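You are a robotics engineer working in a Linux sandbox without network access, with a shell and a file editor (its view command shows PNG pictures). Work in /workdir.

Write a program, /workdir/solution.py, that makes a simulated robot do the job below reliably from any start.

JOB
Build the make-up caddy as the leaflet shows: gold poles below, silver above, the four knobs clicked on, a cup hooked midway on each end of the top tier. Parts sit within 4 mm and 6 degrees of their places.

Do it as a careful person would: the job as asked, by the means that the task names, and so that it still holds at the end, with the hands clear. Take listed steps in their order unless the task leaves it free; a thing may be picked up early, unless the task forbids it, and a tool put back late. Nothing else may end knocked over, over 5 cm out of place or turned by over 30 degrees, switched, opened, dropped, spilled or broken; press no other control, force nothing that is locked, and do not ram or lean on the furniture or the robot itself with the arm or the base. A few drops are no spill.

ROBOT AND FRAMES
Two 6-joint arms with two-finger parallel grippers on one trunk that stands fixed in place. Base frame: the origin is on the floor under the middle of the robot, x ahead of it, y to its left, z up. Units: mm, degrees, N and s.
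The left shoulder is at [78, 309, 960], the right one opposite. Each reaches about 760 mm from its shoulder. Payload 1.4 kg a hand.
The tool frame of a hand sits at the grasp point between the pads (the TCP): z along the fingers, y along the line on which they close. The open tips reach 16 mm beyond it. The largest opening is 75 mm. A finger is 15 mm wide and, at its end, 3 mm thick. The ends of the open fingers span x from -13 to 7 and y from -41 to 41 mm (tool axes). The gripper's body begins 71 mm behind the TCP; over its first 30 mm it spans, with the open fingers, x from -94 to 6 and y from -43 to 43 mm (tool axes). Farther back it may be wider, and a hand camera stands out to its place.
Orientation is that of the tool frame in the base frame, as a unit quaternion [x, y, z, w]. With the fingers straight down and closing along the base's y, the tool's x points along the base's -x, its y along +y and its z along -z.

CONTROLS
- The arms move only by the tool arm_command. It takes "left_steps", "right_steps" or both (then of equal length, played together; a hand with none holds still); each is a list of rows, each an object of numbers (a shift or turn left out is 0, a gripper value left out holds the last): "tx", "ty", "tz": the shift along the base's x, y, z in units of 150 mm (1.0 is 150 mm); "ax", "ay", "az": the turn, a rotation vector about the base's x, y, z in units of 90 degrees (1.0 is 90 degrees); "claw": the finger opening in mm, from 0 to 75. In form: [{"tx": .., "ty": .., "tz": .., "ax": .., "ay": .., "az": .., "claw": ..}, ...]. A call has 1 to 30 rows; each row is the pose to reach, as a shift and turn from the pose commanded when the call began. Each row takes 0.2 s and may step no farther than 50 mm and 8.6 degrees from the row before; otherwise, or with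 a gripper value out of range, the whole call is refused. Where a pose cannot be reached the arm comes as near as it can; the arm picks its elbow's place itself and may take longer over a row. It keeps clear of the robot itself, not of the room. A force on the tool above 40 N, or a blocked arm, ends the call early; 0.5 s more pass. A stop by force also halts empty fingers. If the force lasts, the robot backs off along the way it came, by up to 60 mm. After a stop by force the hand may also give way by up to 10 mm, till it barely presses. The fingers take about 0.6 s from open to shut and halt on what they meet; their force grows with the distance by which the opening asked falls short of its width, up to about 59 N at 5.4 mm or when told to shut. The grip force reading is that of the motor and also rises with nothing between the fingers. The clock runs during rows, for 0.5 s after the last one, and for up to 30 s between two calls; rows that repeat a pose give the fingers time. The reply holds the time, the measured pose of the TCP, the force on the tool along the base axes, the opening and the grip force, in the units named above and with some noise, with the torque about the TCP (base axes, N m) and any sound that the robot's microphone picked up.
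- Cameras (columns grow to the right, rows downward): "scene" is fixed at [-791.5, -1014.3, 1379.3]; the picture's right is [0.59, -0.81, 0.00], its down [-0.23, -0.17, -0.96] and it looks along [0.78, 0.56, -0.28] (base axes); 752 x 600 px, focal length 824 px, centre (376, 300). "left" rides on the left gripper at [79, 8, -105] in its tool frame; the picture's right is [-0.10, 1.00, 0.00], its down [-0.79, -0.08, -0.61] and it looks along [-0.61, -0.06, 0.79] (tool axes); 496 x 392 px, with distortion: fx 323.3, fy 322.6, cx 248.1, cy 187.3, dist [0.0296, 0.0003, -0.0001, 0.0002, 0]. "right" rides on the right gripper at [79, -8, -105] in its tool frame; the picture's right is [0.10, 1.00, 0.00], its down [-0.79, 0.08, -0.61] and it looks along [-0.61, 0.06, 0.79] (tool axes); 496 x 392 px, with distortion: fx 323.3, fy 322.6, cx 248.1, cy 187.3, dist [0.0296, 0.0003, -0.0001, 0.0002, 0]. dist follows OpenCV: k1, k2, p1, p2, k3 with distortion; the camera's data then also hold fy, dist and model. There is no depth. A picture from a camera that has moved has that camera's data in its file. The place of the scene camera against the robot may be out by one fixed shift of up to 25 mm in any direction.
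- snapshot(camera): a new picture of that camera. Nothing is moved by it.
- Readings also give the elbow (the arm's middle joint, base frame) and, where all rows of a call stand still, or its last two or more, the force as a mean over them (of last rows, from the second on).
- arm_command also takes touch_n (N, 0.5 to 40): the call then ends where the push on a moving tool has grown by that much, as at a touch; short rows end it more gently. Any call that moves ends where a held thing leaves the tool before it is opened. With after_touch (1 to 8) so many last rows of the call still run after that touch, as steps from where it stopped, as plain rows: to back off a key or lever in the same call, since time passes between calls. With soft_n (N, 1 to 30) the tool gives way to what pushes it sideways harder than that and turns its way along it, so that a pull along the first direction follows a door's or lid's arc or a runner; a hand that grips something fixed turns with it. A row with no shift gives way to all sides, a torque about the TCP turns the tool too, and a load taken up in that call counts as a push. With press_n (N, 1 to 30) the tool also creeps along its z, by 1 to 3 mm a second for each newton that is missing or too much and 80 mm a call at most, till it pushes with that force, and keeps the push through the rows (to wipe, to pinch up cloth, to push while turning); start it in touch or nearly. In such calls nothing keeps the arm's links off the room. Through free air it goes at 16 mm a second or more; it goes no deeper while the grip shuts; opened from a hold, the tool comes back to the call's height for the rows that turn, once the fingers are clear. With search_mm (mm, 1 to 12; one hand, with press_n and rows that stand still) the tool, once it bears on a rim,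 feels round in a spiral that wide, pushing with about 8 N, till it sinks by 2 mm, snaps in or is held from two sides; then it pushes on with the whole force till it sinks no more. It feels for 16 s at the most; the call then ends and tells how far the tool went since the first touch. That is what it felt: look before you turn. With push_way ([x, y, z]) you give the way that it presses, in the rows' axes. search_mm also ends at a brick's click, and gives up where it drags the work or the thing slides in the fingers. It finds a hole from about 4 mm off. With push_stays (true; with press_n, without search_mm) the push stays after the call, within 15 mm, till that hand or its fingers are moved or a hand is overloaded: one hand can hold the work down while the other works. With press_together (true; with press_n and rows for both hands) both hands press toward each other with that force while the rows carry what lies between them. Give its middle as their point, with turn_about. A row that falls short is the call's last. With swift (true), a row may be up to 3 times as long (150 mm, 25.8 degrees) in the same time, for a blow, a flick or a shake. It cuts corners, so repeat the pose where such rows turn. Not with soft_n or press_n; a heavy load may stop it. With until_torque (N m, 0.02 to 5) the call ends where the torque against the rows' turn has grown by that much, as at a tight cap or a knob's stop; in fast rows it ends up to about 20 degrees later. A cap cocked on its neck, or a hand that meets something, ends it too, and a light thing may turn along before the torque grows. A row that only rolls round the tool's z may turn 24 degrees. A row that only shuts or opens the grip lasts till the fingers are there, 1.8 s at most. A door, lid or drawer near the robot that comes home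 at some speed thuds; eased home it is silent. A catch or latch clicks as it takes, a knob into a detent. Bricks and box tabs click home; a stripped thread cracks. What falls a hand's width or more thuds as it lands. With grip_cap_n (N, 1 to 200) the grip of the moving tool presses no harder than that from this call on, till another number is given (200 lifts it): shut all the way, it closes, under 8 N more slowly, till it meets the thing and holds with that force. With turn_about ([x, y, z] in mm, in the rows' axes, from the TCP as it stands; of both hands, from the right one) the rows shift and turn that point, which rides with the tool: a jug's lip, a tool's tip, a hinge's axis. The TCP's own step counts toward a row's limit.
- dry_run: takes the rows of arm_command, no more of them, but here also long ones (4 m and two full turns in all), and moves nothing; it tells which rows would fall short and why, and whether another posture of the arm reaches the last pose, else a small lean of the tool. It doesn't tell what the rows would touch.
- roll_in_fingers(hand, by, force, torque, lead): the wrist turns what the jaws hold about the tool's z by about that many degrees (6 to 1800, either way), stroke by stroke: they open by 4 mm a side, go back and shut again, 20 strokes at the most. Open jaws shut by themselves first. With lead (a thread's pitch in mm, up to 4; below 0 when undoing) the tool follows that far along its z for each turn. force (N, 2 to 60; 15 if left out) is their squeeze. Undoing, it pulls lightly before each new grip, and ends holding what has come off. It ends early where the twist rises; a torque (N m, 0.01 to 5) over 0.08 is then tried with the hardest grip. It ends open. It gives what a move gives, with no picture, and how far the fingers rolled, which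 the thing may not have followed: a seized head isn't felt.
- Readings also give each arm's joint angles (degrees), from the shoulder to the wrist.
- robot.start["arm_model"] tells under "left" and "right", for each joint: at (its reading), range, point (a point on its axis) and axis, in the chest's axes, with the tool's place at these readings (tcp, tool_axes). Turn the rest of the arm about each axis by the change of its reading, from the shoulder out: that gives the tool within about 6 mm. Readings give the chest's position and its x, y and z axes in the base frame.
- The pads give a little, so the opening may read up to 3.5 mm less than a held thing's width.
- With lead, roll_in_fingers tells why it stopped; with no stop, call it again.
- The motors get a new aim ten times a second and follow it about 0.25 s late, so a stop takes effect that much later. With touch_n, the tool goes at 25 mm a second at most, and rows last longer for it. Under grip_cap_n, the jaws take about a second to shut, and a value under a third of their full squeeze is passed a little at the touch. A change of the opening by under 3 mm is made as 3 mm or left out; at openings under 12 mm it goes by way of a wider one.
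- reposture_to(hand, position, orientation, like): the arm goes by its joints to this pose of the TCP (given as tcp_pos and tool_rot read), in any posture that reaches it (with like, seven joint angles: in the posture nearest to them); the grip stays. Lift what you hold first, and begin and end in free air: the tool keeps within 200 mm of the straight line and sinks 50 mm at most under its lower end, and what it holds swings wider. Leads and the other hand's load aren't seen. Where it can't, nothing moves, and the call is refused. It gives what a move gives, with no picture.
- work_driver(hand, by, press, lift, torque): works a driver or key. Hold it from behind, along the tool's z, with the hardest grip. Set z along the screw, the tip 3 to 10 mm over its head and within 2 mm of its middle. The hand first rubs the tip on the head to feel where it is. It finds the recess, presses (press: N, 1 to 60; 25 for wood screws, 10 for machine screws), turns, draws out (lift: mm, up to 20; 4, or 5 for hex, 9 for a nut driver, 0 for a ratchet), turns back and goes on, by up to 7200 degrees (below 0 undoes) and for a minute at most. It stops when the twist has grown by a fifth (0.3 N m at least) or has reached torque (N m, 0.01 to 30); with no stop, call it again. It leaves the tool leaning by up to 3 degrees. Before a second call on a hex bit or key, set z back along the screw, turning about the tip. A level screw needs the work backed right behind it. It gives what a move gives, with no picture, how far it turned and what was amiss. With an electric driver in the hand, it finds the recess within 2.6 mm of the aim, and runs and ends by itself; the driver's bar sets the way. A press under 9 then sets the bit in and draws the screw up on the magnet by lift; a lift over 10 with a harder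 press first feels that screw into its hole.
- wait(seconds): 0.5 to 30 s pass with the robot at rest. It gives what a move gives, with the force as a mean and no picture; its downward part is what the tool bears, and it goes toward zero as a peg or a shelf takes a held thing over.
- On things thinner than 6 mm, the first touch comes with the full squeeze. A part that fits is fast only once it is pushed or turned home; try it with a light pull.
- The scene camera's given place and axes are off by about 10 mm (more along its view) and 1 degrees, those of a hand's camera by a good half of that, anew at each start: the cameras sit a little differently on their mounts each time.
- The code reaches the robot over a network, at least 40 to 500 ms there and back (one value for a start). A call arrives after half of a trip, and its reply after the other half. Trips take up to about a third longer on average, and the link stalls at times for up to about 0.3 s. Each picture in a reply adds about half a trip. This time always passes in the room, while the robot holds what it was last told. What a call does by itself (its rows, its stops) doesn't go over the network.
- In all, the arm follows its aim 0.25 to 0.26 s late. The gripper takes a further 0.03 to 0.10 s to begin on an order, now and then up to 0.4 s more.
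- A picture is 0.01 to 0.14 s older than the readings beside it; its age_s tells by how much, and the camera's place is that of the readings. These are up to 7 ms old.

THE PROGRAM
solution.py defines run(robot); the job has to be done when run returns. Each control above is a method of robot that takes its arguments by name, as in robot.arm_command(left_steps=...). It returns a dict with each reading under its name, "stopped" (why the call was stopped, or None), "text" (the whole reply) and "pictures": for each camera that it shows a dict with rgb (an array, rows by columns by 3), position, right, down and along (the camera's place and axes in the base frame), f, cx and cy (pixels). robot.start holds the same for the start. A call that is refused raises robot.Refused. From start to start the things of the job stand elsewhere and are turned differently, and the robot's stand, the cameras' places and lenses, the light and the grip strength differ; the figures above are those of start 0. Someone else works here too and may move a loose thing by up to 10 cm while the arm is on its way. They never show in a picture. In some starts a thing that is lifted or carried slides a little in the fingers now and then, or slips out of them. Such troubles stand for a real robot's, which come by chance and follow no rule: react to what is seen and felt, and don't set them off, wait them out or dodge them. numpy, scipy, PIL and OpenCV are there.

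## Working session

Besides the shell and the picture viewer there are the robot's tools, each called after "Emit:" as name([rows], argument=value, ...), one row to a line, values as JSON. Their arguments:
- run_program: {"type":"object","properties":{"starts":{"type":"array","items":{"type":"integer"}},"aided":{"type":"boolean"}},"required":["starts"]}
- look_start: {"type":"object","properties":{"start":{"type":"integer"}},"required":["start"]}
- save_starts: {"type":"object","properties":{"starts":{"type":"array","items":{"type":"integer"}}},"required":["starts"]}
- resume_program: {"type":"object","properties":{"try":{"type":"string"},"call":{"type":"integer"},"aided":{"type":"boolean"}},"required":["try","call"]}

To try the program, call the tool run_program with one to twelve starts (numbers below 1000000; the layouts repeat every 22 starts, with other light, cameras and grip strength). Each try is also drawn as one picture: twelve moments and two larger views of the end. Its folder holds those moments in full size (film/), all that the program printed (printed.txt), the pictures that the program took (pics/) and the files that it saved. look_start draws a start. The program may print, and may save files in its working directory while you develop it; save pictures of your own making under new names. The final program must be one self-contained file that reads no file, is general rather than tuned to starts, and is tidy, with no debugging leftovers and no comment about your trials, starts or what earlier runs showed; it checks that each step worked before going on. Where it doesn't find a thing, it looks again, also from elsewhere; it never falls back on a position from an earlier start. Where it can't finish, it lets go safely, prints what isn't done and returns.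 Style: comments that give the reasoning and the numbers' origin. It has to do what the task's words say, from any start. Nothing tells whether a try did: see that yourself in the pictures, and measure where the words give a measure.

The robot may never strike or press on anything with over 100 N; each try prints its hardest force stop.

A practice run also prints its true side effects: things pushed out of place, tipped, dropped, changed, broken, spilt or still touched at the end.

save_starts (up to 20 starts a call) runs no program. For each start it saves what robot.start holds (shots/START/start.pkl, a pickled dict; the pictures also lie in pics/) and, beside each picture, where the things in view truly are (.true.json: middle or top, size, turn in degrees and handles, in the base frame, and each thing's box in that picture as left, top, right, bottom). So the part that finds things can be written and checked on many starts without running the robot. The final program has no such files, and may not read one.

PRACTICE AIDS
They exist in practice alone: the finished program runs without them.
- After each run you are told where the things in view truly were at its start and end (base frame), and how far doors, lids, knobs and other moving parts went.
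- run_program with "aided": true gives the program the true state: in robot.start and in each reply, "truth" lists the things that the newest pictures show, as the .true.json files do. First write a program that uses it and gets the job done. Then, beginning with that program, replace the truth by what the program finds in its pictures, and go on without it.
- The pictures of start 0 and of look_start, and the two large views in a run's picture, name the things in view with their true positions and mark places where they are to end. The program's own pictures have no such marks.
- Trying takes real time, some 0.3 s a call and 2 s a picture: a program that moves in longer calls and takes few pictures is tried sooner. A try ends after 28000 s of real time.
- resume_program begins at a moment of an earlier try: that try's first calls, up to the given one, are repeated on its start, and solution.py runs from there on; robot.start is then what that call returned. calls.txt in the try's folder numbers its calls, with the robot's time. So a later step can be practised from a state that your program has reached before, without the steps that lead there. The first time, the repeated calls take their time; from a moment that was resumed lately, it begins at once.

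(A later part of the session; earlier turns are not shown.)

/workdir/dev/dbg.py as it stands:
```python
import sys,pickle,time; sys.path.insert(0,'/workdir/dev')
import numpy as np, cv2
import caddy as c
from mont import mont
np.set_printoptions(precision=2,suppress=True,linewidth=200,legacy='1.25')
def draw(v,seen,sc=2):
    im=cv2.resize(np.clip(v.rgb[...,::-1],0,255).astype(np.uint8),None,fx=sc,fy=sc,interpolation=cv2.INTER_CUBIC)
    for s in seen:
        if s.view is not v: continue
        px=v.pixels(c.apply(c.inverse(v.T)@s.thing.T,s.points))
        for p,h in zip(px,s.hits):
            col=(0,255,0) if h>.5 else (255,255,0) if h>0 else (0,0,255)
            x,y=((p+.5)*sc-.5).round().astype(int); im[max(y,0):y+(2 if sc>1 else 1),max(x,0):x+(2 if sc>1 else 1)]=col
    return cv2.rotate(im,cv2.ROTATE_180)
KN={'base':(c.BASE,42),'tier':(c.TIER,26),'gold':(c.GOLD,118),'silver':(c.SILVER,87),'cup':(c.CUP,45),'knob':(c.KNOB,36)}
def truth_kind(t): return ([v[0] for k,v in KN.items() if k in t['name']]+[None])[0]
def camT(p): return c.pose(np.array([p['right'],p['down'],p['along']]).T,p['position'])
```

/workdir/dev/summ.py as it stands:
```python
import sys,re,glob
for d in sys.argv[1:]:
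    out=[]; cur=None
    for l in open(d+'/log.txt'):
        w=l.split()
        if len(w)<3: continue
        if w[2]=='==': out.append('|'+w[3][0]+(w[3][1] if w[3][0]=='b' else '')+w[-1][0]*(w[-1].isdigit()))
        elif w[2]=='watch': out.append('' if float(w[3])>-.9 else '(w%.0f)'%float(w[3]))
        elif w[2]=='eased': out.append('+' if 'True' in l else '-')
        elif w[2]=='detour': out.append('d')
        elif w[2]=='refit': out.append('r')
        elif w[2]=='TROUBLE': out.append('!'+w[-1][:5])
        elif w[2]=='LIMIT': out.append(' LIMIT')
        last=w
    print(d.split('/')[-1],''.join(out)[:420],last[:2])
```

```bash
cd /workdir; cat tmp/q1.txt; python3 dev/summ.py runs/015_start* tmp/sim_*; grep TROUBLE runs/015*/log.txt | sed 's/runs.015_start//; s/.log.txt:/ /' | cut -c1-150; grep -c "fell short\|dry run" runs/015*/log.txt | tr '\n' ' '
```

```text
## 3 drop@carry-gold1 slide@carry-silver1 movetier@grip-gold3 swivel@carry-knob3
FAULT drop@carry-gold1
FAULT movetier@grip-gold3
FAULT slide@carry-silver1
FAULT swivel@carry-knob3
filled 17 {'gold pole 1': 1, 'upper tier': 1, 'knob 2': 2} t 1365
placed 16 held []
## 7 drop@carry-silver2 dropside@carry-cup1 movebase@grip-gold2 drop@carry-knob2
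FAULT movebase@grip-gold2
FAULT drop@carry-silver2
filled 9 {'silver pole 2': 1, 'silver pole 4': 8} t 628
placed 8 held []
## 12 drop@carry-tier1 moveknob@grip-gold1 movebase@grip-silver2 swivel@carry-gold2
FAULT moveknob@grip-gold1
FAULT swivel@carry-gold2
FAULT drop@carry-tier1
FAULT movebase@grip-silver2
filled 17 {'gold pole 1': 3, 'lower tier': 1, 'cup 2': 1} t 1373
placed 16 held []
## 9 vanish@carry-knob3 slide@carry-tier1 movecup@grip-tier2 swivel@carry-cup1
FAULT slide@carry-tier1
FAULT movecup@grip-tier2
FAULT vanish@carry-knob3
filled 14 {'knob 3': 1, 'knob 4': 6} t 1253
placed 13 held []
015_start1 |badr!moved|badrr|g1+|g2+|g3+|g4+|l+|s1+|s2r+|s3r+|s4+|u+|k1rr+|k2rr+|k3+|k4drr+|c1rrrr!one|c1rrr!cup|c1drrrrrr!one LIMIT ['949', '1479']
015_start13 |badrdrr!hand|bar|g1r+|g2+|g3+|g4+|lr+|s1+|s2+|s3+|s4+|u+|k1+|k2+|k3r+|k4+|c1+|c2+ ['925', '1531']
015_start14 |badrrddr!wasr|bad|g1+|g2+|g3+|g4+|l+|s1r+|s2r+|s3+|s4+|u+|k1+|k2+|k3!was|k3+|k4+|c1+|c2rr+ ['894', '1551']
015_start16 |ba|g1+|g2+|g3+|g4+|lr+|s1+|s2+|s3+|s4r+|u+|k1rr+|k2r!knob|k2!knob|k2dr!one|k2+|k3dr!hand LIMIT ['771', '1165']
015_start18 |badrr|g1rr+|g2+|g3r+|g4r!moved|g4r+|lr+|s1+|s2+|s3+|s4+|ur+|k1+|k2r+|k3r+|k4r+|c1rrrrrrr+|c2rr+ ['845', '1315']
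015_start3 |bad|g1r+|g2+|g3+|g4r!moved|g4+|l+|s1+|s2+|s3+|s4+|urr+|k1+|k2+|k3+|k4dr!knob|k4+|c1drr!oner|c1rr+|c2rrrrrrrr+!right|c2rrr!finge|c2drr----!home|c2----!home|c2r----!home|c2drr-r-+!was|c2d!was|c2d!was LIMIT ['1412', '2048']
015_start4 |badrdrrr|g1drrr-+|g2-+|g3+|g4r+|lr+|s1!handrr|s1r+|s2r!moved|s2r+|s3r+|s4rr-rr-rr-r-!home|s4rr-rrr---!home|s4dd!polerr|s4r!moved|s4r!pole|s4d!place|s4d!place|s4d!place ['942', '1625']
015_start7 |ba|g1+|g2+|g3rr+|g4+|lr+|s1d+|s2r!moved|s2r+|s3+|s4+|ur!moved|ur!moved|udr!oner|ud!place|ud!place|ud!place|ud!place|ud!place ['561', '806']
sim_12 |bad|g1!pole|g1!pole|g1drr!pole|g1+|g2+|g3+|g4+|l!handr|l+|s1+|s2rrrr+|s3+|s4+|ud+|k1+|k2+|k3d+|k4d+|c1+|c2d!finge|c2d+ ['975', '1373']
sim_3 |bad|g1!hand|g1+|g2+|g3+|g4+|l+|s1r+|s2+|s3+|s4+|ur!wasr|u+|k1+|k2----!home|k2--r!finge|k2drd+|k3+|k4+|c1d+|c2+ ['976', '1365']
sim_7 |ba|g1+|g2rrr+|g3+|g4+|l+|s1+|s2!hand|s2+|s3+|s4d!place|s4d!place|s4d!place|s4d!place|s4d!place|s4d!place|s4d!place|s4d!place ['452', '628']
sim_9 |ba|g1r+|g2+|g3+|g4+|lr-+|s1+|s2+|s3+|s4+|u+|k1+|k2+|k3!handr|k3+|k4!found|k4!found|k4!found|k4!found|k4!found|k4!found ['897', '1253']
1 111 191 TROUBLE base the base has moved
1 854 1343 TROUBLE cup 1 the left arm was stopped: stopped in row 2 (left hand): the force on the tool passed its limit at 43 N (the readings are from
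1 900 1409 TROUBLE cup 1 the right hand finds no view of the cup
1 949 1479 TROUBLE cup 1 the left arm was stopped: stopped in row 2 (left hand): the arm was blocked; the commanded pose is now the measured one
13 117 224 TROUBLE base the knob slipped out of the right hand
14 112 204 TROUBLE base the knob is not where it was
14 705 1234 TROUBLE knob 3 the knob is not where it was
16 649 997 TROUBLE knob 2 the left hand finds no view of the knob
16 668 1019 TROUBLE knob 2 the left hand finds no view of the knob
16 691 1052 TROUBLE knob 2 the right arm was stopped: stopped in row 1 (right hand): the force on the tool passed its limit at 46 N (the readings are 
16 771 1165 TROUBLE knob 3 the knob slipped out of the right hand
18 262 423 TROUBLE gold pole 4 the gold pole has moved
3 260 377 TROUBLE gold pole 4 the gold pole has moved
3 762 1101 TROUBLE knob 4 the right hand finds no view of the knob
3 841 1205 TROUBLE cup 1 the left arm was stopped: stopped in row 2 (left hand): the force on the tool passed its limit at 40 N (the readings are from
3 946 1368 TROUBLE cup 2 the cup does not sit right
3 964 1386 TROUBLE cup 2 the cup has shifted in the fingers
3 1070 1512 TROUBLE cup 2 the cup does not go home
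3 1145 1615 TROUBLE cup 2 the cup does not go home
3 1234 1725 TROUBLE cup 2 the cup does not go home
3 1334 1861 TROUBLE cup 2 the cup is not where it was
3 1366 1952 TROUBLE cup 2 the cup is not where it was
3 1392 2013 TROUBLE cup 2 the cup is not where it was
4 464 823 TROUBLE silver pole 1 the silver pole slipped out of the right hand
4 538 944 TROUBLE silver pole 2 the silver pole has moved
4 733 1265 TROUBLE silver pole 4 the silver pole does not go home
4 821 1408 TROUBLE silver pole 4 the silver pole does not go home
4 848 1449 TROUBLE silver pole 4 the grip missed the silver pole
4 876 1498 TROUBLE silver pole 4 the silver pole has moved
4 891 1523 TROUBLE silver pole 4 the hand does not get down to the silver pole
4 918 1572 TROUBLE silver pole 4 no grasp brings the silver pole to its place
4 919 1572 TROUBLE silver pole 4 no grasp brings the silver pole to its place
4 920 1572 TROUBLE silver pole 4 no grasp brings the silver pole to its place
7 359 476 TROUBLE silver pole 2 the silver pole has moved
7 487 661 TROUBLE upper tier the tier has moved
7 495 677 TROUBLE upper tier the tier has moved
7 509 699 TROUBLE upper tier the left arm was stopped: stopped in row 1 (left hand): the force on the tool passed its limit at 40 N (the readings are 
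7 535 737 TROUBLE upper tier no grasp brings the tier to its place
7 536 737 TROUBLE upper tier no grasp brings the tier to its place
7 537 737 TROUBLE upper tier no grasp brings the tier to its place
7 538 737 TROUBLE upper tier no grasp brings the tier to its place
7 539 737 TROUBLE upper tier no grasp brings the tier to its place
runs/015_start1/log.txt:1 runs/015_start13/log.txt:0 runs/015_start14/log.txt:0 runs/015_start16/log.txt:0 runs/015_start18/log.txt:1 runs/015_start3/log.txt:2 runs/015_start4/log.txt:0 runs/015_start7/log.txt:0 
```

```bash
cd /workdir; wc -l dev/src/*.py; cat dev/runner.py; ls runs | tail -20; df -h . | tail -1
```

```text
   175 dev/src/10_geometry.py
   171 dev/src/20_shapes.py
   105 dev/src/30_filter.py
   245 dev/src/40_vision.py
   166 dev/src/50_finding.py
    67 dev/src/60_arm.py
   312 dev/src/70_planning.py
   365 dev/src/80_bench.py
   520 dev/src/90_job.py
  2126 total
"""dev runner: logs, overlays, checkpoints"""
import os; os.environ['OMP_NUM_THREADS']='1'; os.environ['OPENBLAS_NUM_THREADS']='1'
import sys,pickle,time,traceback,shutil,importlib.util
import numpy as np, cv2
cv2.setNumThreads(1)
sys.path.insert(0,'/workdir/dev')
import caddy as c
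from dbg import draw,mont,truth_kind
def fmt(w):
    if isinstance(w,(float,np.floating)): return '%.2f'%w
    if isinstance(w,np.ndarray): return '['+' '.join('%.1f'%x for x in w.ravel())+']'
    if isinstance(w,(list,tuple)): return '('+' '.join(fmt(x) for x in w)+')'
    return str(w)
class Proxy:
    def __init__(s,robot,calls=0):
        s.r=robot; s.start=robot.start; s.Refused=robot.Refused; s.calls=calls; s.t=robot.start.get('time_s',0); s.truth=None; s.stops=0; s.cl=open('calls.log','w',buffering=1); s.last=robot.start
    def __getattr__(s,name):
        def f(**k):
            r=getattr(s.r,name)(**k); s.calls+=1; s.t=r.get('time_s',s.t); s.truth=r.get('truth',s.truth)
            if name!='snapshot':
                s.last=r; h='left' if 'left_steps' in k or k.get('hand')=='left' else 'right'; rows=k.get(h+'_steps',[{}])
                print(s.calls,s.t,name,h,len(rows),fmt(np.array([rows[-1].get(a,0)*(150 if a[0]=='t' else 90) for a in('tx','ty','tz','ax','ay','az')])),rows[-1].get('claw',''),{a:b for a,b in k.items() if 'steps' not in a} or '',r.get(h+'_tcp_pos'),'F',r.get(h+'_ft_force'),'w',r.get(h+'_gripper_width'),r.get(h+'_grasp_force'),r.get('stopped') or '',[l for l in r['text'].split('\n') if 'sound' in l.lower() or 'heard' in l.lower()] or '',file=s.cl)
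                s.stops+=bool(r.get('stopped'))
                if r.get('stopped') or any('sound' in a for a in r): print(r['text'][:1500],file=open('stops.log','a'))
            return r
        return f
KINDS={k.name:k for k in vars(c).values() if isinstance(k,c.Kind)}
class P(pickle.Pickler):
    def persistent_id(s,o):
        if isinstance(o,c.Kind): return o.name
        if isinstance(o,Proxy): return 'robot'
    def reducer_override(s,o):
        return (c.View,o.args) if isinstance(o,c.View) and hasattr(o,'args') and o.args[2] is o.chain and not getattr(s,'plain',0) else NotImplemented
class U(pickle.Unpickler):
    def persistent_load(s,n): return s.robot if n=='robot' else KINDS[n]
def load(path,robot=None):
    u=U(open(path,'rb')); u.robot=robot; return u.load()
def setup(robot,resume=None):
    calls=int(resume.split('_')[-1][:-4]) if resume else 0
    R=Proxy(robot,calls); log=open('log.txt','w',buffering=1); os.makedirs('ov',exist_ok=True); os.makedirs('ck',exist_ok=True)
    c.note=lambda *w: print('%d %.0f'%(R.calls,R.t),*map(fmt,w),file=log)
    shutil.copy('/workdir/dev/caddy.py','caddy_used.py')
    fit=c.fit
    def fit2(belief,views,things,wanted,*a,**k):
        seen=fit(belief,views,things,wanted,*a,**k)
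        if belief is b.belief and 0<len(views)<=3:
            cv2.imwrite('ov/%04d.jpg'%R.calls,mont([draw(v,seen,2) for v in views],len(views)),[1,88])
        return seen
    c.fit=fit2
    b=load(resume,R) if resume else c.Builder(R)
    return b,R
def checkpoint(b,R,name):
    P(open('ck/%s_%d.pkl'%(name.replace(' ',''),R.calls),'wb')).dump(b)
def tshort(t): return '%s %s y%d t%d'%(t['name'].split()[-1] if 'pole' not in t['name'] else t['name'].split()[1],fmt(np.array(t['centre'])).replace('.0',''),t.get('yaw',0),t.get('tilt',0))
def whole(robot,resume=None,until=None,max_t=2400,max_cpu=700,max_fail=12,max_stops=2,dump=True):
    """the whole job with logs and checkpoints"""
    b,R=setup(robot,resume); rec=open('rec.pkl','wb'); B=c.Builder; attempt,settle,survey=B.attempt,B.settle,B.survey
    os.makedirs('lk',exist_ok=True); init=c.View.__init__
    def init2(v,picture,balance,chain,blocks): init(v,picture,balance,chain,blocks); v.args=picture,balance,chain,blocks
    c.View.__init__=init2
    def settle2(s,views,things):
        if dump: seen,s.seen=s.seen,[]; P(open('lk/%04d.pkl'%R.calls,'wb')).dump((s,views,things)); s.seen=seen
        m=settle(s,views,things)
        pickle.dump(dict(call=R.calls,t=R.t,truth=R.truth,known=[(x.kind.name,x.T,x.parent in s.arms) for x in s.known],merits=[(x.kind.name,v) for x,v in m.items()],arms=[(a.T,a.reading,a.offsets) for a in s.arms]),rec); rec.flush()
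        return m
    def attempt2(s,name,action):
        n=sum(s.failures.values()); attempt(s,name,action)
        R.snapshot(camera='scene')
        if R.truth: print(R.calls,name,'|',' | '.join(tshort(t) for t in R.truth),file=open('truth.log','a'))
        c.note('done',name,'cpu',time.process_time()); checkpoint(s,R,name)
        if until==name and n==sum(s.failures.values()): raise KeyboardInterrupt
    B.attempt,B.settle=attempt2,settle2
    t0=R.t; note=c.note
    def note2(*w):
        note(*w)
        if R.t-t0>max_t or time.process_time()>max_cpu or sum(b.failures.values())>max_fail or R.stops>=max_stops: note('LIMIT'); print('limit'); c.note=note; raise KeyboardInterrupt
    c.note=note2
    c.print=lambda *w:None
    try:
        b.build(); b.finish()
    except KeyboardInterrupt: pass
    except Exception: c.note(traceback.format_exc()); print(traceback.format_exc()[-300:])
    print('filled',len(b.filled),dict(b.failures),'t %.0f'%R.t)
011_start8
012_start0
013_start0
013_start3
014_start1
014_start13
014_start14
014_start16
014_start18
014_start3
014_start4
014_start7
015_start1
015_start13
015_start14
015_start16
015_start18
015_start3
015_start4
015_start7
/dev/vda        252G   13G   69G  16% /
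```

```bash
cd /workdir; cat dev/src/10_geometry.py dev/src/20_shapes.py dev/src/30_filter.py
```

```text
"""Builds the three-tier make-up caddy with two soft arms and their hand cameras.

The arms' readings are centimetres off at the fingertips, and the fits are tighter than a
millimetre. So everything is done by sight: outlines of known parts are matched to the edges in
the hand cameras' pictures, and one Kalman filter holds the parts' poses together with the errors
of the arms. While one hand fits a part, the other watches from the side.

Units are mm and degrees. A pose is a 4 x 4 matrix; most functions also take stacks of them.
"""
import collections
import copy
import functools
import itertools
import math

import cv2
import numpy as np
from scipy.sparse.csgraph import dijkstra
from scipy.spatial import cKDTree
from scipy.spatial.transform import Rotation

X, Y, Z = 0, 1, 2


# ---------------------------------------------------------------------------------------- poses

def shift(x=0.0, y=0.0, z=0.0):
    x, y, z = np.broadcast_arrays(x, y, z)
    T = np.tile(np.eye(4), x.shape + (1, 1))
    T[..., X, 3], T[..., Y, 3], T[..., Z, 3] = x, y, z
    return T


def turn(axis, degrees):
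    a, i, j = np.radians(degrees), (axis + 1) % 3, (axis + 2) % 3
    T = np.tile(np.eye(4), np.shape(a) + (1, 1))
    T[..., i, i] = T[..., j, j] = np.cos(a)
    T[..., j, i], T[..., i, j] = np.sin(a), -np.sin(a)
    return T


def pose(axes, place):
    """The pose with these (nearly) square axes as its columns."""
    u, _, v = np.linalg.svd(axes)
    T = shift(*place)
    T[:3, :3] = u @ v
    return T


def inverse(T):
    out = np.array(T)
    out[..., :3, :3] = np.swapaxes(T[..., :3, :3], -1, -2)
    out[..., :3, 3:] = -out[..., :3, :3] @ T[..., :3, 3:]
    return out


def apply(T, points):
    points = np.asarray(points, float)
    place = T[..., None, :3, 3] if points.ndim > 1 else T[..., :3, 3]
    return points @ np.swapaxes(T[..., :3, :3], -1, -2) + place


def twist(v):
    """The pose for a shift v[:3] and a rotation vector v[3:]."""
    T = shift(*v[:3])
    T[:3, :3] = cv2.Rodrigues(np.radians(np.asarray(v[3:], float)))[0]
    return T


def untwist(T):
    return np.r_[T[:3, 3], Rotation.from_matrix(T[:3, :3]).as_rotvec(degrees=True)]


def step_between(A, B):
    """The shift and the turn about A's origin that lead from A to B, in the outer axes."""
    return np.r_[B[:3, 3] - A[:3, 3], untwist(B @ inverse(A))[3:]]


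def stepped(A, step):
    T = twist(np.r_[0, 0, 0, step[3:]]) @ A
    T[:3, 3] = A[:3, 3] + step[:3]
    return T


def adjoint(T):
    """Carries a small twist from T's own frame to the outer one."""
    R, out = T[:3, :3], np.zeros((6, 6))
    out[:3, :3] = out[3:, 3:] = R
    out[:3, 3:] = np.radians(cross(T[:3, 3], R.T).T)
    return out


def cross(a, b):
    return a[..., [Y, Z, X]] * b[..., [Z, X, Y]] - a[..., [Z, X, Y]] * b[..., [Y, Z, X]]


def norm(v):
    return np.sqrt((v * v).sum(-1))


def unit(v):
    return v / (norm(v)[..., None] + 1e-9)


def grid(*ranges):
    """Every combination of the values, as one flat array for each range."""
    return [a.ravel() for a in np.meshgrid(*ranges, indexing="ij")]


# ------------------------------------------------------------------------------ the arms' build

# Lengths and ranges from robot.start["arm_model"]. The joints are counted so that both arms obey
# the same formulas: yaw, shoulder, elbow, wrist pitch, wrist side, roll.
SIDES = {"left": 1, "right": -1}
UPPER_ARM, FOREARM, ELBOW_BEND, WRIST, HAND, TCP_OFFSET = 264.0, 252.24, 13.76, 74.0, 166.3, 44.0
JOINT_AXES = (Z, Y, Y, Y, X, Z)
JOINT_LOW = np.array([-148, -88, ELBOW_BEND + 12, -88, -88, -118])   # the elbow never quite straight
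JOINT_HIGH = np.array([148, 118, 175, 88, 88, 118])
DOWN = turn(Y, 180)
FLANGE_TO_TOOL = shift(-TCP_OFFSET, 0, -HAND) @ DOWN


def shoulder(side):
    return np.array([60.0, 300.0 * side, 960.0])


def link_steps(side, q):
    """From each joint's frame to the next."""
    q = np.moveaxis(q, -1, 0)
    return [shift(*shoulder(side)) @ turn(Z, q[0]),
            shift(x=20) @ turn(Y, q[1]),
            shift(z=UPPER_ARM) @ turn(Y, q[2] - ELBOW_BEND),
            shift(z=FOREARM) @ turn(Y, q[3] + ELBOW_BEND - 180),
            shift(z=-WRIST) @ turn(X, q[4]),
            turn(Z, q[5])]


def link_frames(side, q):
    """The six joints' frames, and the tool's as the last."""
    return list(itertools.accumulate(link_steps(side, q) + [FLANGE_TO_TOOL], np.matmul))


def forward(side, q):
    return link_frames(side, q)[-1]


def backward(side, T):
    """The joints for a tool pose, elbow up. Out of reach, the elbow comes out straight."""
    flange = T @ inverse(FLANGE_TO_TOOL)
    x, y, z = np.moveaxis(flange[..., :3, 3] - shoulder(side), -1, 0)
    yaw = np.degrees(np.arctan2(y, x))
    M = turn(Z, -yaw) @ flange
    pitch = np.arctan2(M[..., 0, 2], M[..., 2, 2])
    out, up = np.hypot(x, y) - 20 + WRIST * np.sin(pitch), z + WRIST * np.cos(pitch)
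    cosine = (out ** 2 + up ** 2 - UPPER_ARM ** 2 - FOREARM ** 2) / (2 * UPPER_ARM * FOREARM)
    elbow = np.arccos(np.clip(cosine, -1, 1))
    lean = np.arctan2(out, up) - np.arctan2(FOREARM * np.sin(elbow), UPPER_ARM + FOREARM * np.cos(elbow))
    rest = np.degrees([lean, elbow, pitch - lean - elbow, np.arcsin(np.clip(-M[..., 1, 2], -1, 1)),
                       np.arctan2(M[..., 1, 0], M[..., 1, 1])])
    return np.stack([yaw, *rest], -1) + [0, 0, ELBOW_BEND, 180 - ELBOW_BEND, 0, 0]


def joint_margin(q):
    return np.minimum(q - JOINT_LOW, JOINT_HIGH - q).min(-1)


def pointing(heading, tilt):
    """Fingers that close level, tilted from straight down toward the heading, camera behind."""
    return turn(Z, heading) @ turn(Y, -np.asarray(tilt)) @ DOWN


def camera_mount(side):
    """The hand camera in the tool frame, as the task gives it."""
    axes = [[-0.0974 * side, 0.9952, 0], [-0.787, -0.077 * side, -0.612], [-0.609, -0.0598 * side, 0.7907]]
    return pose(np.transpose(axes), [79.3, 7.9 * side, -104.6])
# --------------------------------------------------------------------------------------- shapes

OUTLINE, BORE, CREASE = 1, 2, 3     # how an edge shows: against the background, dark inside, anyhow


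class Shape:
    """A mesh of lofts. A loft is a list of (ring of points, how that ring shows as an edge); it runs
    from the underside outward, up and inward, so that all faces look out."""

    def __init__(self, *lofts):
        points, faces, edges = [], [], []
        for loft in lofts:
            n, first_point, first_face = len(loft[0][0]), len(points), len(faces)
            for ring, _ in loft:
                points.extend(ring)
            for k, i in itertools.product(range(len(loft) - 1), range(n)):
                j, p, f = (i + 1) % n, first_point + k * n, first_face + k * n
                faces.append([p + i, p + j, p + n + j, p + n + i])
                edges.append([p + j, p + n + j, f + i, f + j, 0])
                if k:
                    edges.append([p + i, p + j, f + i, f - n + i, loft[k][1]])
        self.points, self.faces, self.edges = np.array(points), np.array(faces), np.array(edges)
        corners = self.points[self.faces]
        self.normals = cross(corners[:, 2] - corners[:, 0], corners[:, 3] - corners[:, 1])
        self.face_middles = corners.mean(1)
        self.middle = (self.points.min(0) + self.points.max(0)) / 2
        self.radius = norm(self.points - self.middle).max()

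    def facing(self, eye):
        return ((eye - self.face_middles) * self.normals).sum(1) > 0

    def skin(self, spacing):
        """Points all over the surface, about this far apart."""
        cloud = []
        for a, b, c, d in self.points[self.faces]:
            u, v = (np.linspace(0, 1, int(2 * length / spacing) + 2)
                    for length in (max(norm(b - a), norm(c - d)), max(norm(d - a), norm(c - b))))
            u, v = (w[:, None] for w in grid(u, v))
            cloud.append((a * (1 - u) + b * u) * (1 - v) + (d * (1 - u) + c * u) * v)
        cloud = np.concatenate(cloud)
        return cloud[np.unique(np.round(cloud / spacing), axis=0, return_index=True)[1]]


def round_loft(profile, at=(0, 0), n=20):
    """From (radius, height[, edge]) rows. The polygon is widened to the circle's mean radius."""
    a, widen = np.arange(n) * 2 * np.pi / n, 2 / (1 + math.cos(math.pi / n))
    ring = np.c_[np.cos(a), np.sin(a), np.zeros(n)] * widen
    return [(ring * max(r, 0.001) + [*at, z], sum(edge)) for r, z, *edge in profile]


def square_loft(half_x, half_y, radius, profile, at=(0, 0)):
    """A rectangle with round corners, from (inset, height[, edge]) rows; it is capped at both ends."""
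    a = np.pi / 2 * np.add(*grid(range(4), np.linspace(0, 1, 4)))
    signs = np.repeat([(1, 1), (-1, 1), (-1, -1), (1, -1)], 4, axis=0)
    rings = []
    for inset, z, *edge in profile:
        r = max(radius - inset, 0.01)
        xy = signs * [half_x - inset - r, half_y - inset - r] + r * np.c_[np.cos(a), np.sin(a)]
        rings.append((np.c_[xy + at, np.full(16, z)], sum(edge)))
    return capped(rings)


def capped(rings):
    first, last = ((r.mean(0) + 0.001 * (r - r.mean(0)), 0) for r in (rings[0][0], rings[-1][0]))
    return [first, *rings, last]


def box(x, y, z):
    """The eight corners for three (from, to) pairs."""
    return np.array(list(itertools.product(x, y, z)), float)


# ---------------------------------------------------------------------------------------- parts

# All sizes were measured by fitting these shapes to close pictures of the kit.
TRAY_X, TRAY_Y, WALL = 100.0, 60.0, 2.0                 # half sizes of the base and the tiers
CORNERS = [(88.0, 48.0), (-88.0, 48.0), (-88.0, -48.0), (88.0, -48.0)]   # the poles' axes
BASE_RIM, SOCKET_TOP, SOCKET_FLOOR, TIER_RIM, BOSS_TOP = 42.0, 40.5, 21.0, 25.5, 12.5
POLE_RADIUS, PIN_RADIUS = 7.0, 3.8
GOLD_SHOULDER, GOLD_TIP, SILVER_SHOULDER, SILVER_TIP = 89.0, 118.0, 65.3, 87.0
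BALL_RADIUS, BALL_HEIGHT, STEM_RADIUS = 10.5, 25.5, 7.7
CUP_X, CUP_Y, CUP_RIM, HOOK_X, HOOK_TOP, LIP_END = 17.0, 22.2, 42.0, 25.1, 44.5, 28.0
MAT_X, MAT_Y, MAT_THICKNESS, MAT_TOP = 160.0, 380.0, 9.0, 754.0
ROW_X, ROW_YS, PEG_YS = -115.0, (189.0, 241.0, 293.0, 345.0), (-75.0, -25.0, 25.0, 75.0)


def tray_shape(bottom, rim, boss):
    walls = square_loft(TRAY_X, TRAY_Y, 8, [(3, bottom), (0.9, bottom + 0.9), (0, bottom + 3), (0, rim),
                                            (WALL, rim), (WALL, bottom + 2)])
    return Shape(walls, *(round_loft([(0, bottom + 2), *boss, (0, boss[-1][1])], at, 16) for at in CORNERS))


def pole_shape(shoulder_height, tip):
    return Shape(round_loft([(0, 0), (POLE_RADIUS, 0), (POLE_RADIUS, shoulder_height, CREASE),
                             (PIN_RADIUS, shoulder_height), (PIN_RADIUS, tip - 2.3), (1.4, tip), (0, tip)]))


def knob_shape():
    arc = np.linspace(-math.acos(STEM_RADIUS / BALL_RADIUS), np.pi / 2, 12)
    ball = [(BALL_RADIUS * math.cos(a), BALL_HEIGHT + BALL_RADIUS * math.sin(a)) for a in arc]
    return Shape(round_loft([(0, 12), (4.2, 12), (4.2, 0, BORE), (STEM_RADIUS, 0), *ball]))


def cup_shape():
    """The hook is on the +x side: a plate on the rim, and a lip that hangs from it."""
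    return Shape(square_loft(CUP_X, CUP_Y, 5, [(1, 0), (0, 1), (0, CUP_RIM), (2.8, CUP_RIM), (2.8, 2)]),
                 square_loft(5.3, 18.4, 0.5, [(0, CUP_RIM), (0, HOOK_TOP)], (HOOK_X - 5.3, 0)),
                 square_loft(1.0, 18.4, 0.5, [(0, LIP_END), (0, CUP_RIM)], (HOOK_X - 1, 0)))


# A finger's cross sections in the tool frame: z, then x of its front and back, then y of its
# inner and outer face counted from the pad.
FINGER = np.array([(-62, 5, -75, 4, 24), (-45, 5, -63.7, 3.3, 22.7), (-9.4, 5.4, -30.5, 0.8, 7.6),
                   (16, 6.5, -7.2, -0.2, 2.4)])


def finger_shape(side):
    rings = [np.array([[front, side * outer, z], [back, side * outer, z], [back, side * inner, z],
                       [front, side * inner, z]])[::side] for z, front, back, inner, outer in FINGER]
    return Shape(capped([(ring, 0) for ring in rings]))


class Kind:
    """What all parts of one sort share. `colour` weighs red, green and blue so that the part stands out."""

    def __init__(self, name, shape, colour=None):
        self.name, self.shape, self.colour = name, shape, colour
        self.skin = shape.skin(2.5 if shape.radius < 200 else 100)


PINK, GOLDEN, GREEN, DARK = (1.5, -2.0, 0.5), (0.9, 0.4, -1.3), (-1.6, 1.6, 0.0), (-0.4, -0.4, -0.4)
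BASE = Kind("base", tray_shape(15.5, BASE_RIM, [(10, 17.5), (10, 41), (8, 41), (6.9, 39.2, BORE), (6.9, 21)]), PINK)
TIER = Kind("tier", tray_shape(0, TIER_RIM, [(8, 2), (8, BOSS_TOP), (3.9, BOSS_TOP, BORE), (3.9, 2.5)]))
GOLD = Kind("gold pole", pole_shape(GOLD_SHOULDER, GOLD_TIP), GOLDEN)
SILVER = Kind("silver pole", pole_shape(SILVER_SHOULDER, SILVER_TIP))
KNOB = Kind("knob", knob_shape(), PINK)
CUP = Kind("cup", cup_shape(), PINK)
MAT = Kind("mat", Shape(square_loft(MAT_X, MAT_Y, 0.1, [(0, -0.1), (0, 0)])), GREEN)
HOLDER = Kind("holder", Shape(round_loft([(0, 0), (12.7, 0), (12.7, 18), (0, 18)])), GOLDEN)
PEG = Kind("peg", Shape(round_loft([(0, 0), (3.8, 0), (3.8, 8), (0, 8)])), GOLDEN)
FINGERS = {side: Kind("finger", finger_shape(side), DARK) for side in (1, -1)}
BALL = unit(np.random.default_rng(0).normal(size=(100, 3)))         # points all over a unit sphere
BASE.skin = np.concatenate([BASE.skin] + [8 * BALL + [x, y, 8] for x, y in CORNERS])    # its grey feet


def arm_blocks(side, width):
    """Convex blocks that cover an arm, as (index into link_frames, corners)."""
    blocks = [(6, box((-94, 8), (-55, 55), (-101, -59))), (6, box((-80, -8), (-36, 36), (-190, -101))),
              (6, box((70, 100), (9 * side - 16, 9 * side + 16), (-134, -103))),
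              (6, box((-8, 75), (-15, 15), (-130, -108))),
              (3, box((-35, 75), (-35, 35), (-110, 30))), (2, box((-35, 75), (-35, 35), (-30, FOREARM))),
              (1, box((-35, 35), (-40, 40), (0, UPPER_ARM + 35))), (0, box((-50, 55), (-50, 50), (-110, 40)))]
    for s, k in itertools.product((1, -1), range(3)):
        blocks.append((6, FINGERS[s].shape.points[4 * k + 4:4 * k + 12] + [0, s * width / 2, 0]))
    return blocks


@functools.cache
def arm_balls(side, width):
    """Balls that fill an arm, as rows of (index into link_frames, x, y, z, radius)."""
    balls = [(6, x, y, -82, 21) for x in (-73, -43, -14) for y in (-28, 0, 28)]
    balls += [(6, 85, 9 * side + y, -119, 12) for y in (-7, 7)] + [(6, x, 6 * side, -119, 11) for x in (10, 28, 46, 64)]
    balls += [(6, -44, 0, -125, 36), (6, -44, 0, -165, 36), (3, 0, 0, 0, 45), (3, 0, 0, -70, 42), (3, 45, 0, -70, 42)]
    balls += [(2, -45 * (1 - k / 4), 0, FOREARM * k / 5, 45) for k in range(5)]
    balls += [(1, 0, 0, UPPER_ARM * k / 4, 50) for k in (2, 3, 4)]
    for z in (14.5, 11, 6, 0, -8, -18, -30, -44, -56):
        front, back, inner, outer = (np.interp(z, FINGER[:, 0], FINGER[:, k]) for k in range(1, 5))
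        r = max(1.5, (outer - inner) / 2)
        for x, s in zip(*grid(np.linspace(front - r, back + r, 4 if z > -20 else 5), (1, -1))):
            balls.append((6, x, s * (width / 2 + inner + r), z, r))
    return np.array(balls)
# -------------------------------------------------------------------------- the Kalman filter

def spread(along, about):
    """A covariance from the standard deviations along and about x, y and z (one number for all three)."""
    return np.diag(np.r_[np.broadcast_to(along, 3), np.broadcast_to(about, 3)] ** 2.0)


class Belief:
    """The joint covariance of all uncertain poses, each with six numbers in its own frame."""

    def __init__(self):
        self.guesses, self.P = [], np.zeros((0, 0))

    def saved(self):
        return [guess.T for guess in self.guesses], self.P.copy()

    def restore(self, saved):
        for guess, T in zip(self.guesses, saved[0]):
            guess.T = T
        self.P = saved[1].copy()

    def forget_from(self, count):
        del self.guesses[count:]
        self.P = self.P[:6 * count, :6 * count].copy()

    def follow(self, chain):
        """The pose at the end of a chain of poses and guesses, and how the state twists it."""
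        T, J = np.eye(4), np.zeros((6, len(self.P)))
        for link in chain:
            if isinstance(link, Guess):
                T = T @ link.T
                J[:, link.slot] = adjoint(T)
            else:
                T = T @ link
        return T, J


class Guess:
    """An uncertain pose."""

    def __init__(self, belief, T, covariance):
        self.belief, self.slot = belief, slice(len(belief.P), len(belief.P) + 6)
        belief.guesses.append(self)
        belief.P = np.pad(belief.P, (0, 6))
        self.reset(T, covariance)

    def reset(self, T, covariance):
        self.fade(0)
        self.T = T
        self.loosen(covariance)

    def fade(self, share):
        self.belief.P[self.slot] *= share
        self.belief.P[:, self.slot] *= share

    def loosen(self, covariance):
        self.belief.P[self.slot, self.slot] += covariance


def end_of(chain):
    T = np.eye(4)
    for link in chain:
        T = T @ (link.T if isinstance(link, Guess) else link)
    return T


class Thing:
    """A part, posed in the frame of what carries it: the mat, a hand or another part."""

    def __init__(self, belief, kind, parent, T, covariance):
        self.kind, self.parent, self.guess = kind, parent, Guess(belief, T, covariance)
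        self.seated = False         # whether it is home in its parent, so that they move as one

    def chain(self):
        return (self.parent.chain() if self.parent else []) + [self.guess]

    @property
    def T(self):
        return end_of(self.chain())

    @property
    def middle(self):
        return apply(self.T, self.kind.shape.middle)

    def doubt(self, along, about, frame=None):
        """A covariance along and about a frame's axes; by default the base's axes through the middle."""
        to_own = adjoint(inverse(self.T) @ (shift(*self.middle) if frame is None else frame))
        return to_own @ spread(along, about) @ to_own.T

    def loosen(self, *doubt):
        self.guess.loosen(self.doubt(*doubt))

    def put(self, parent, T, *doubt):
        """Starts anew at T, carried by this parent."""
        self.parent = parent
        self.guess.reset(inverse(parent.T) @ T, spread(0, 0))
        self.loosen(*doubt)

    def root(self):
        """What moves when this thing is pushed. A cup slides along the wall that it hangs on."""
        return self.parent.root() if self.seated and self.kind is not CUP else self

    def rides_on(self, other):
        return self is other or self.parent is other or (
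            isinstance(self.parent, Thing) and self.parent.rides_on(other))
```

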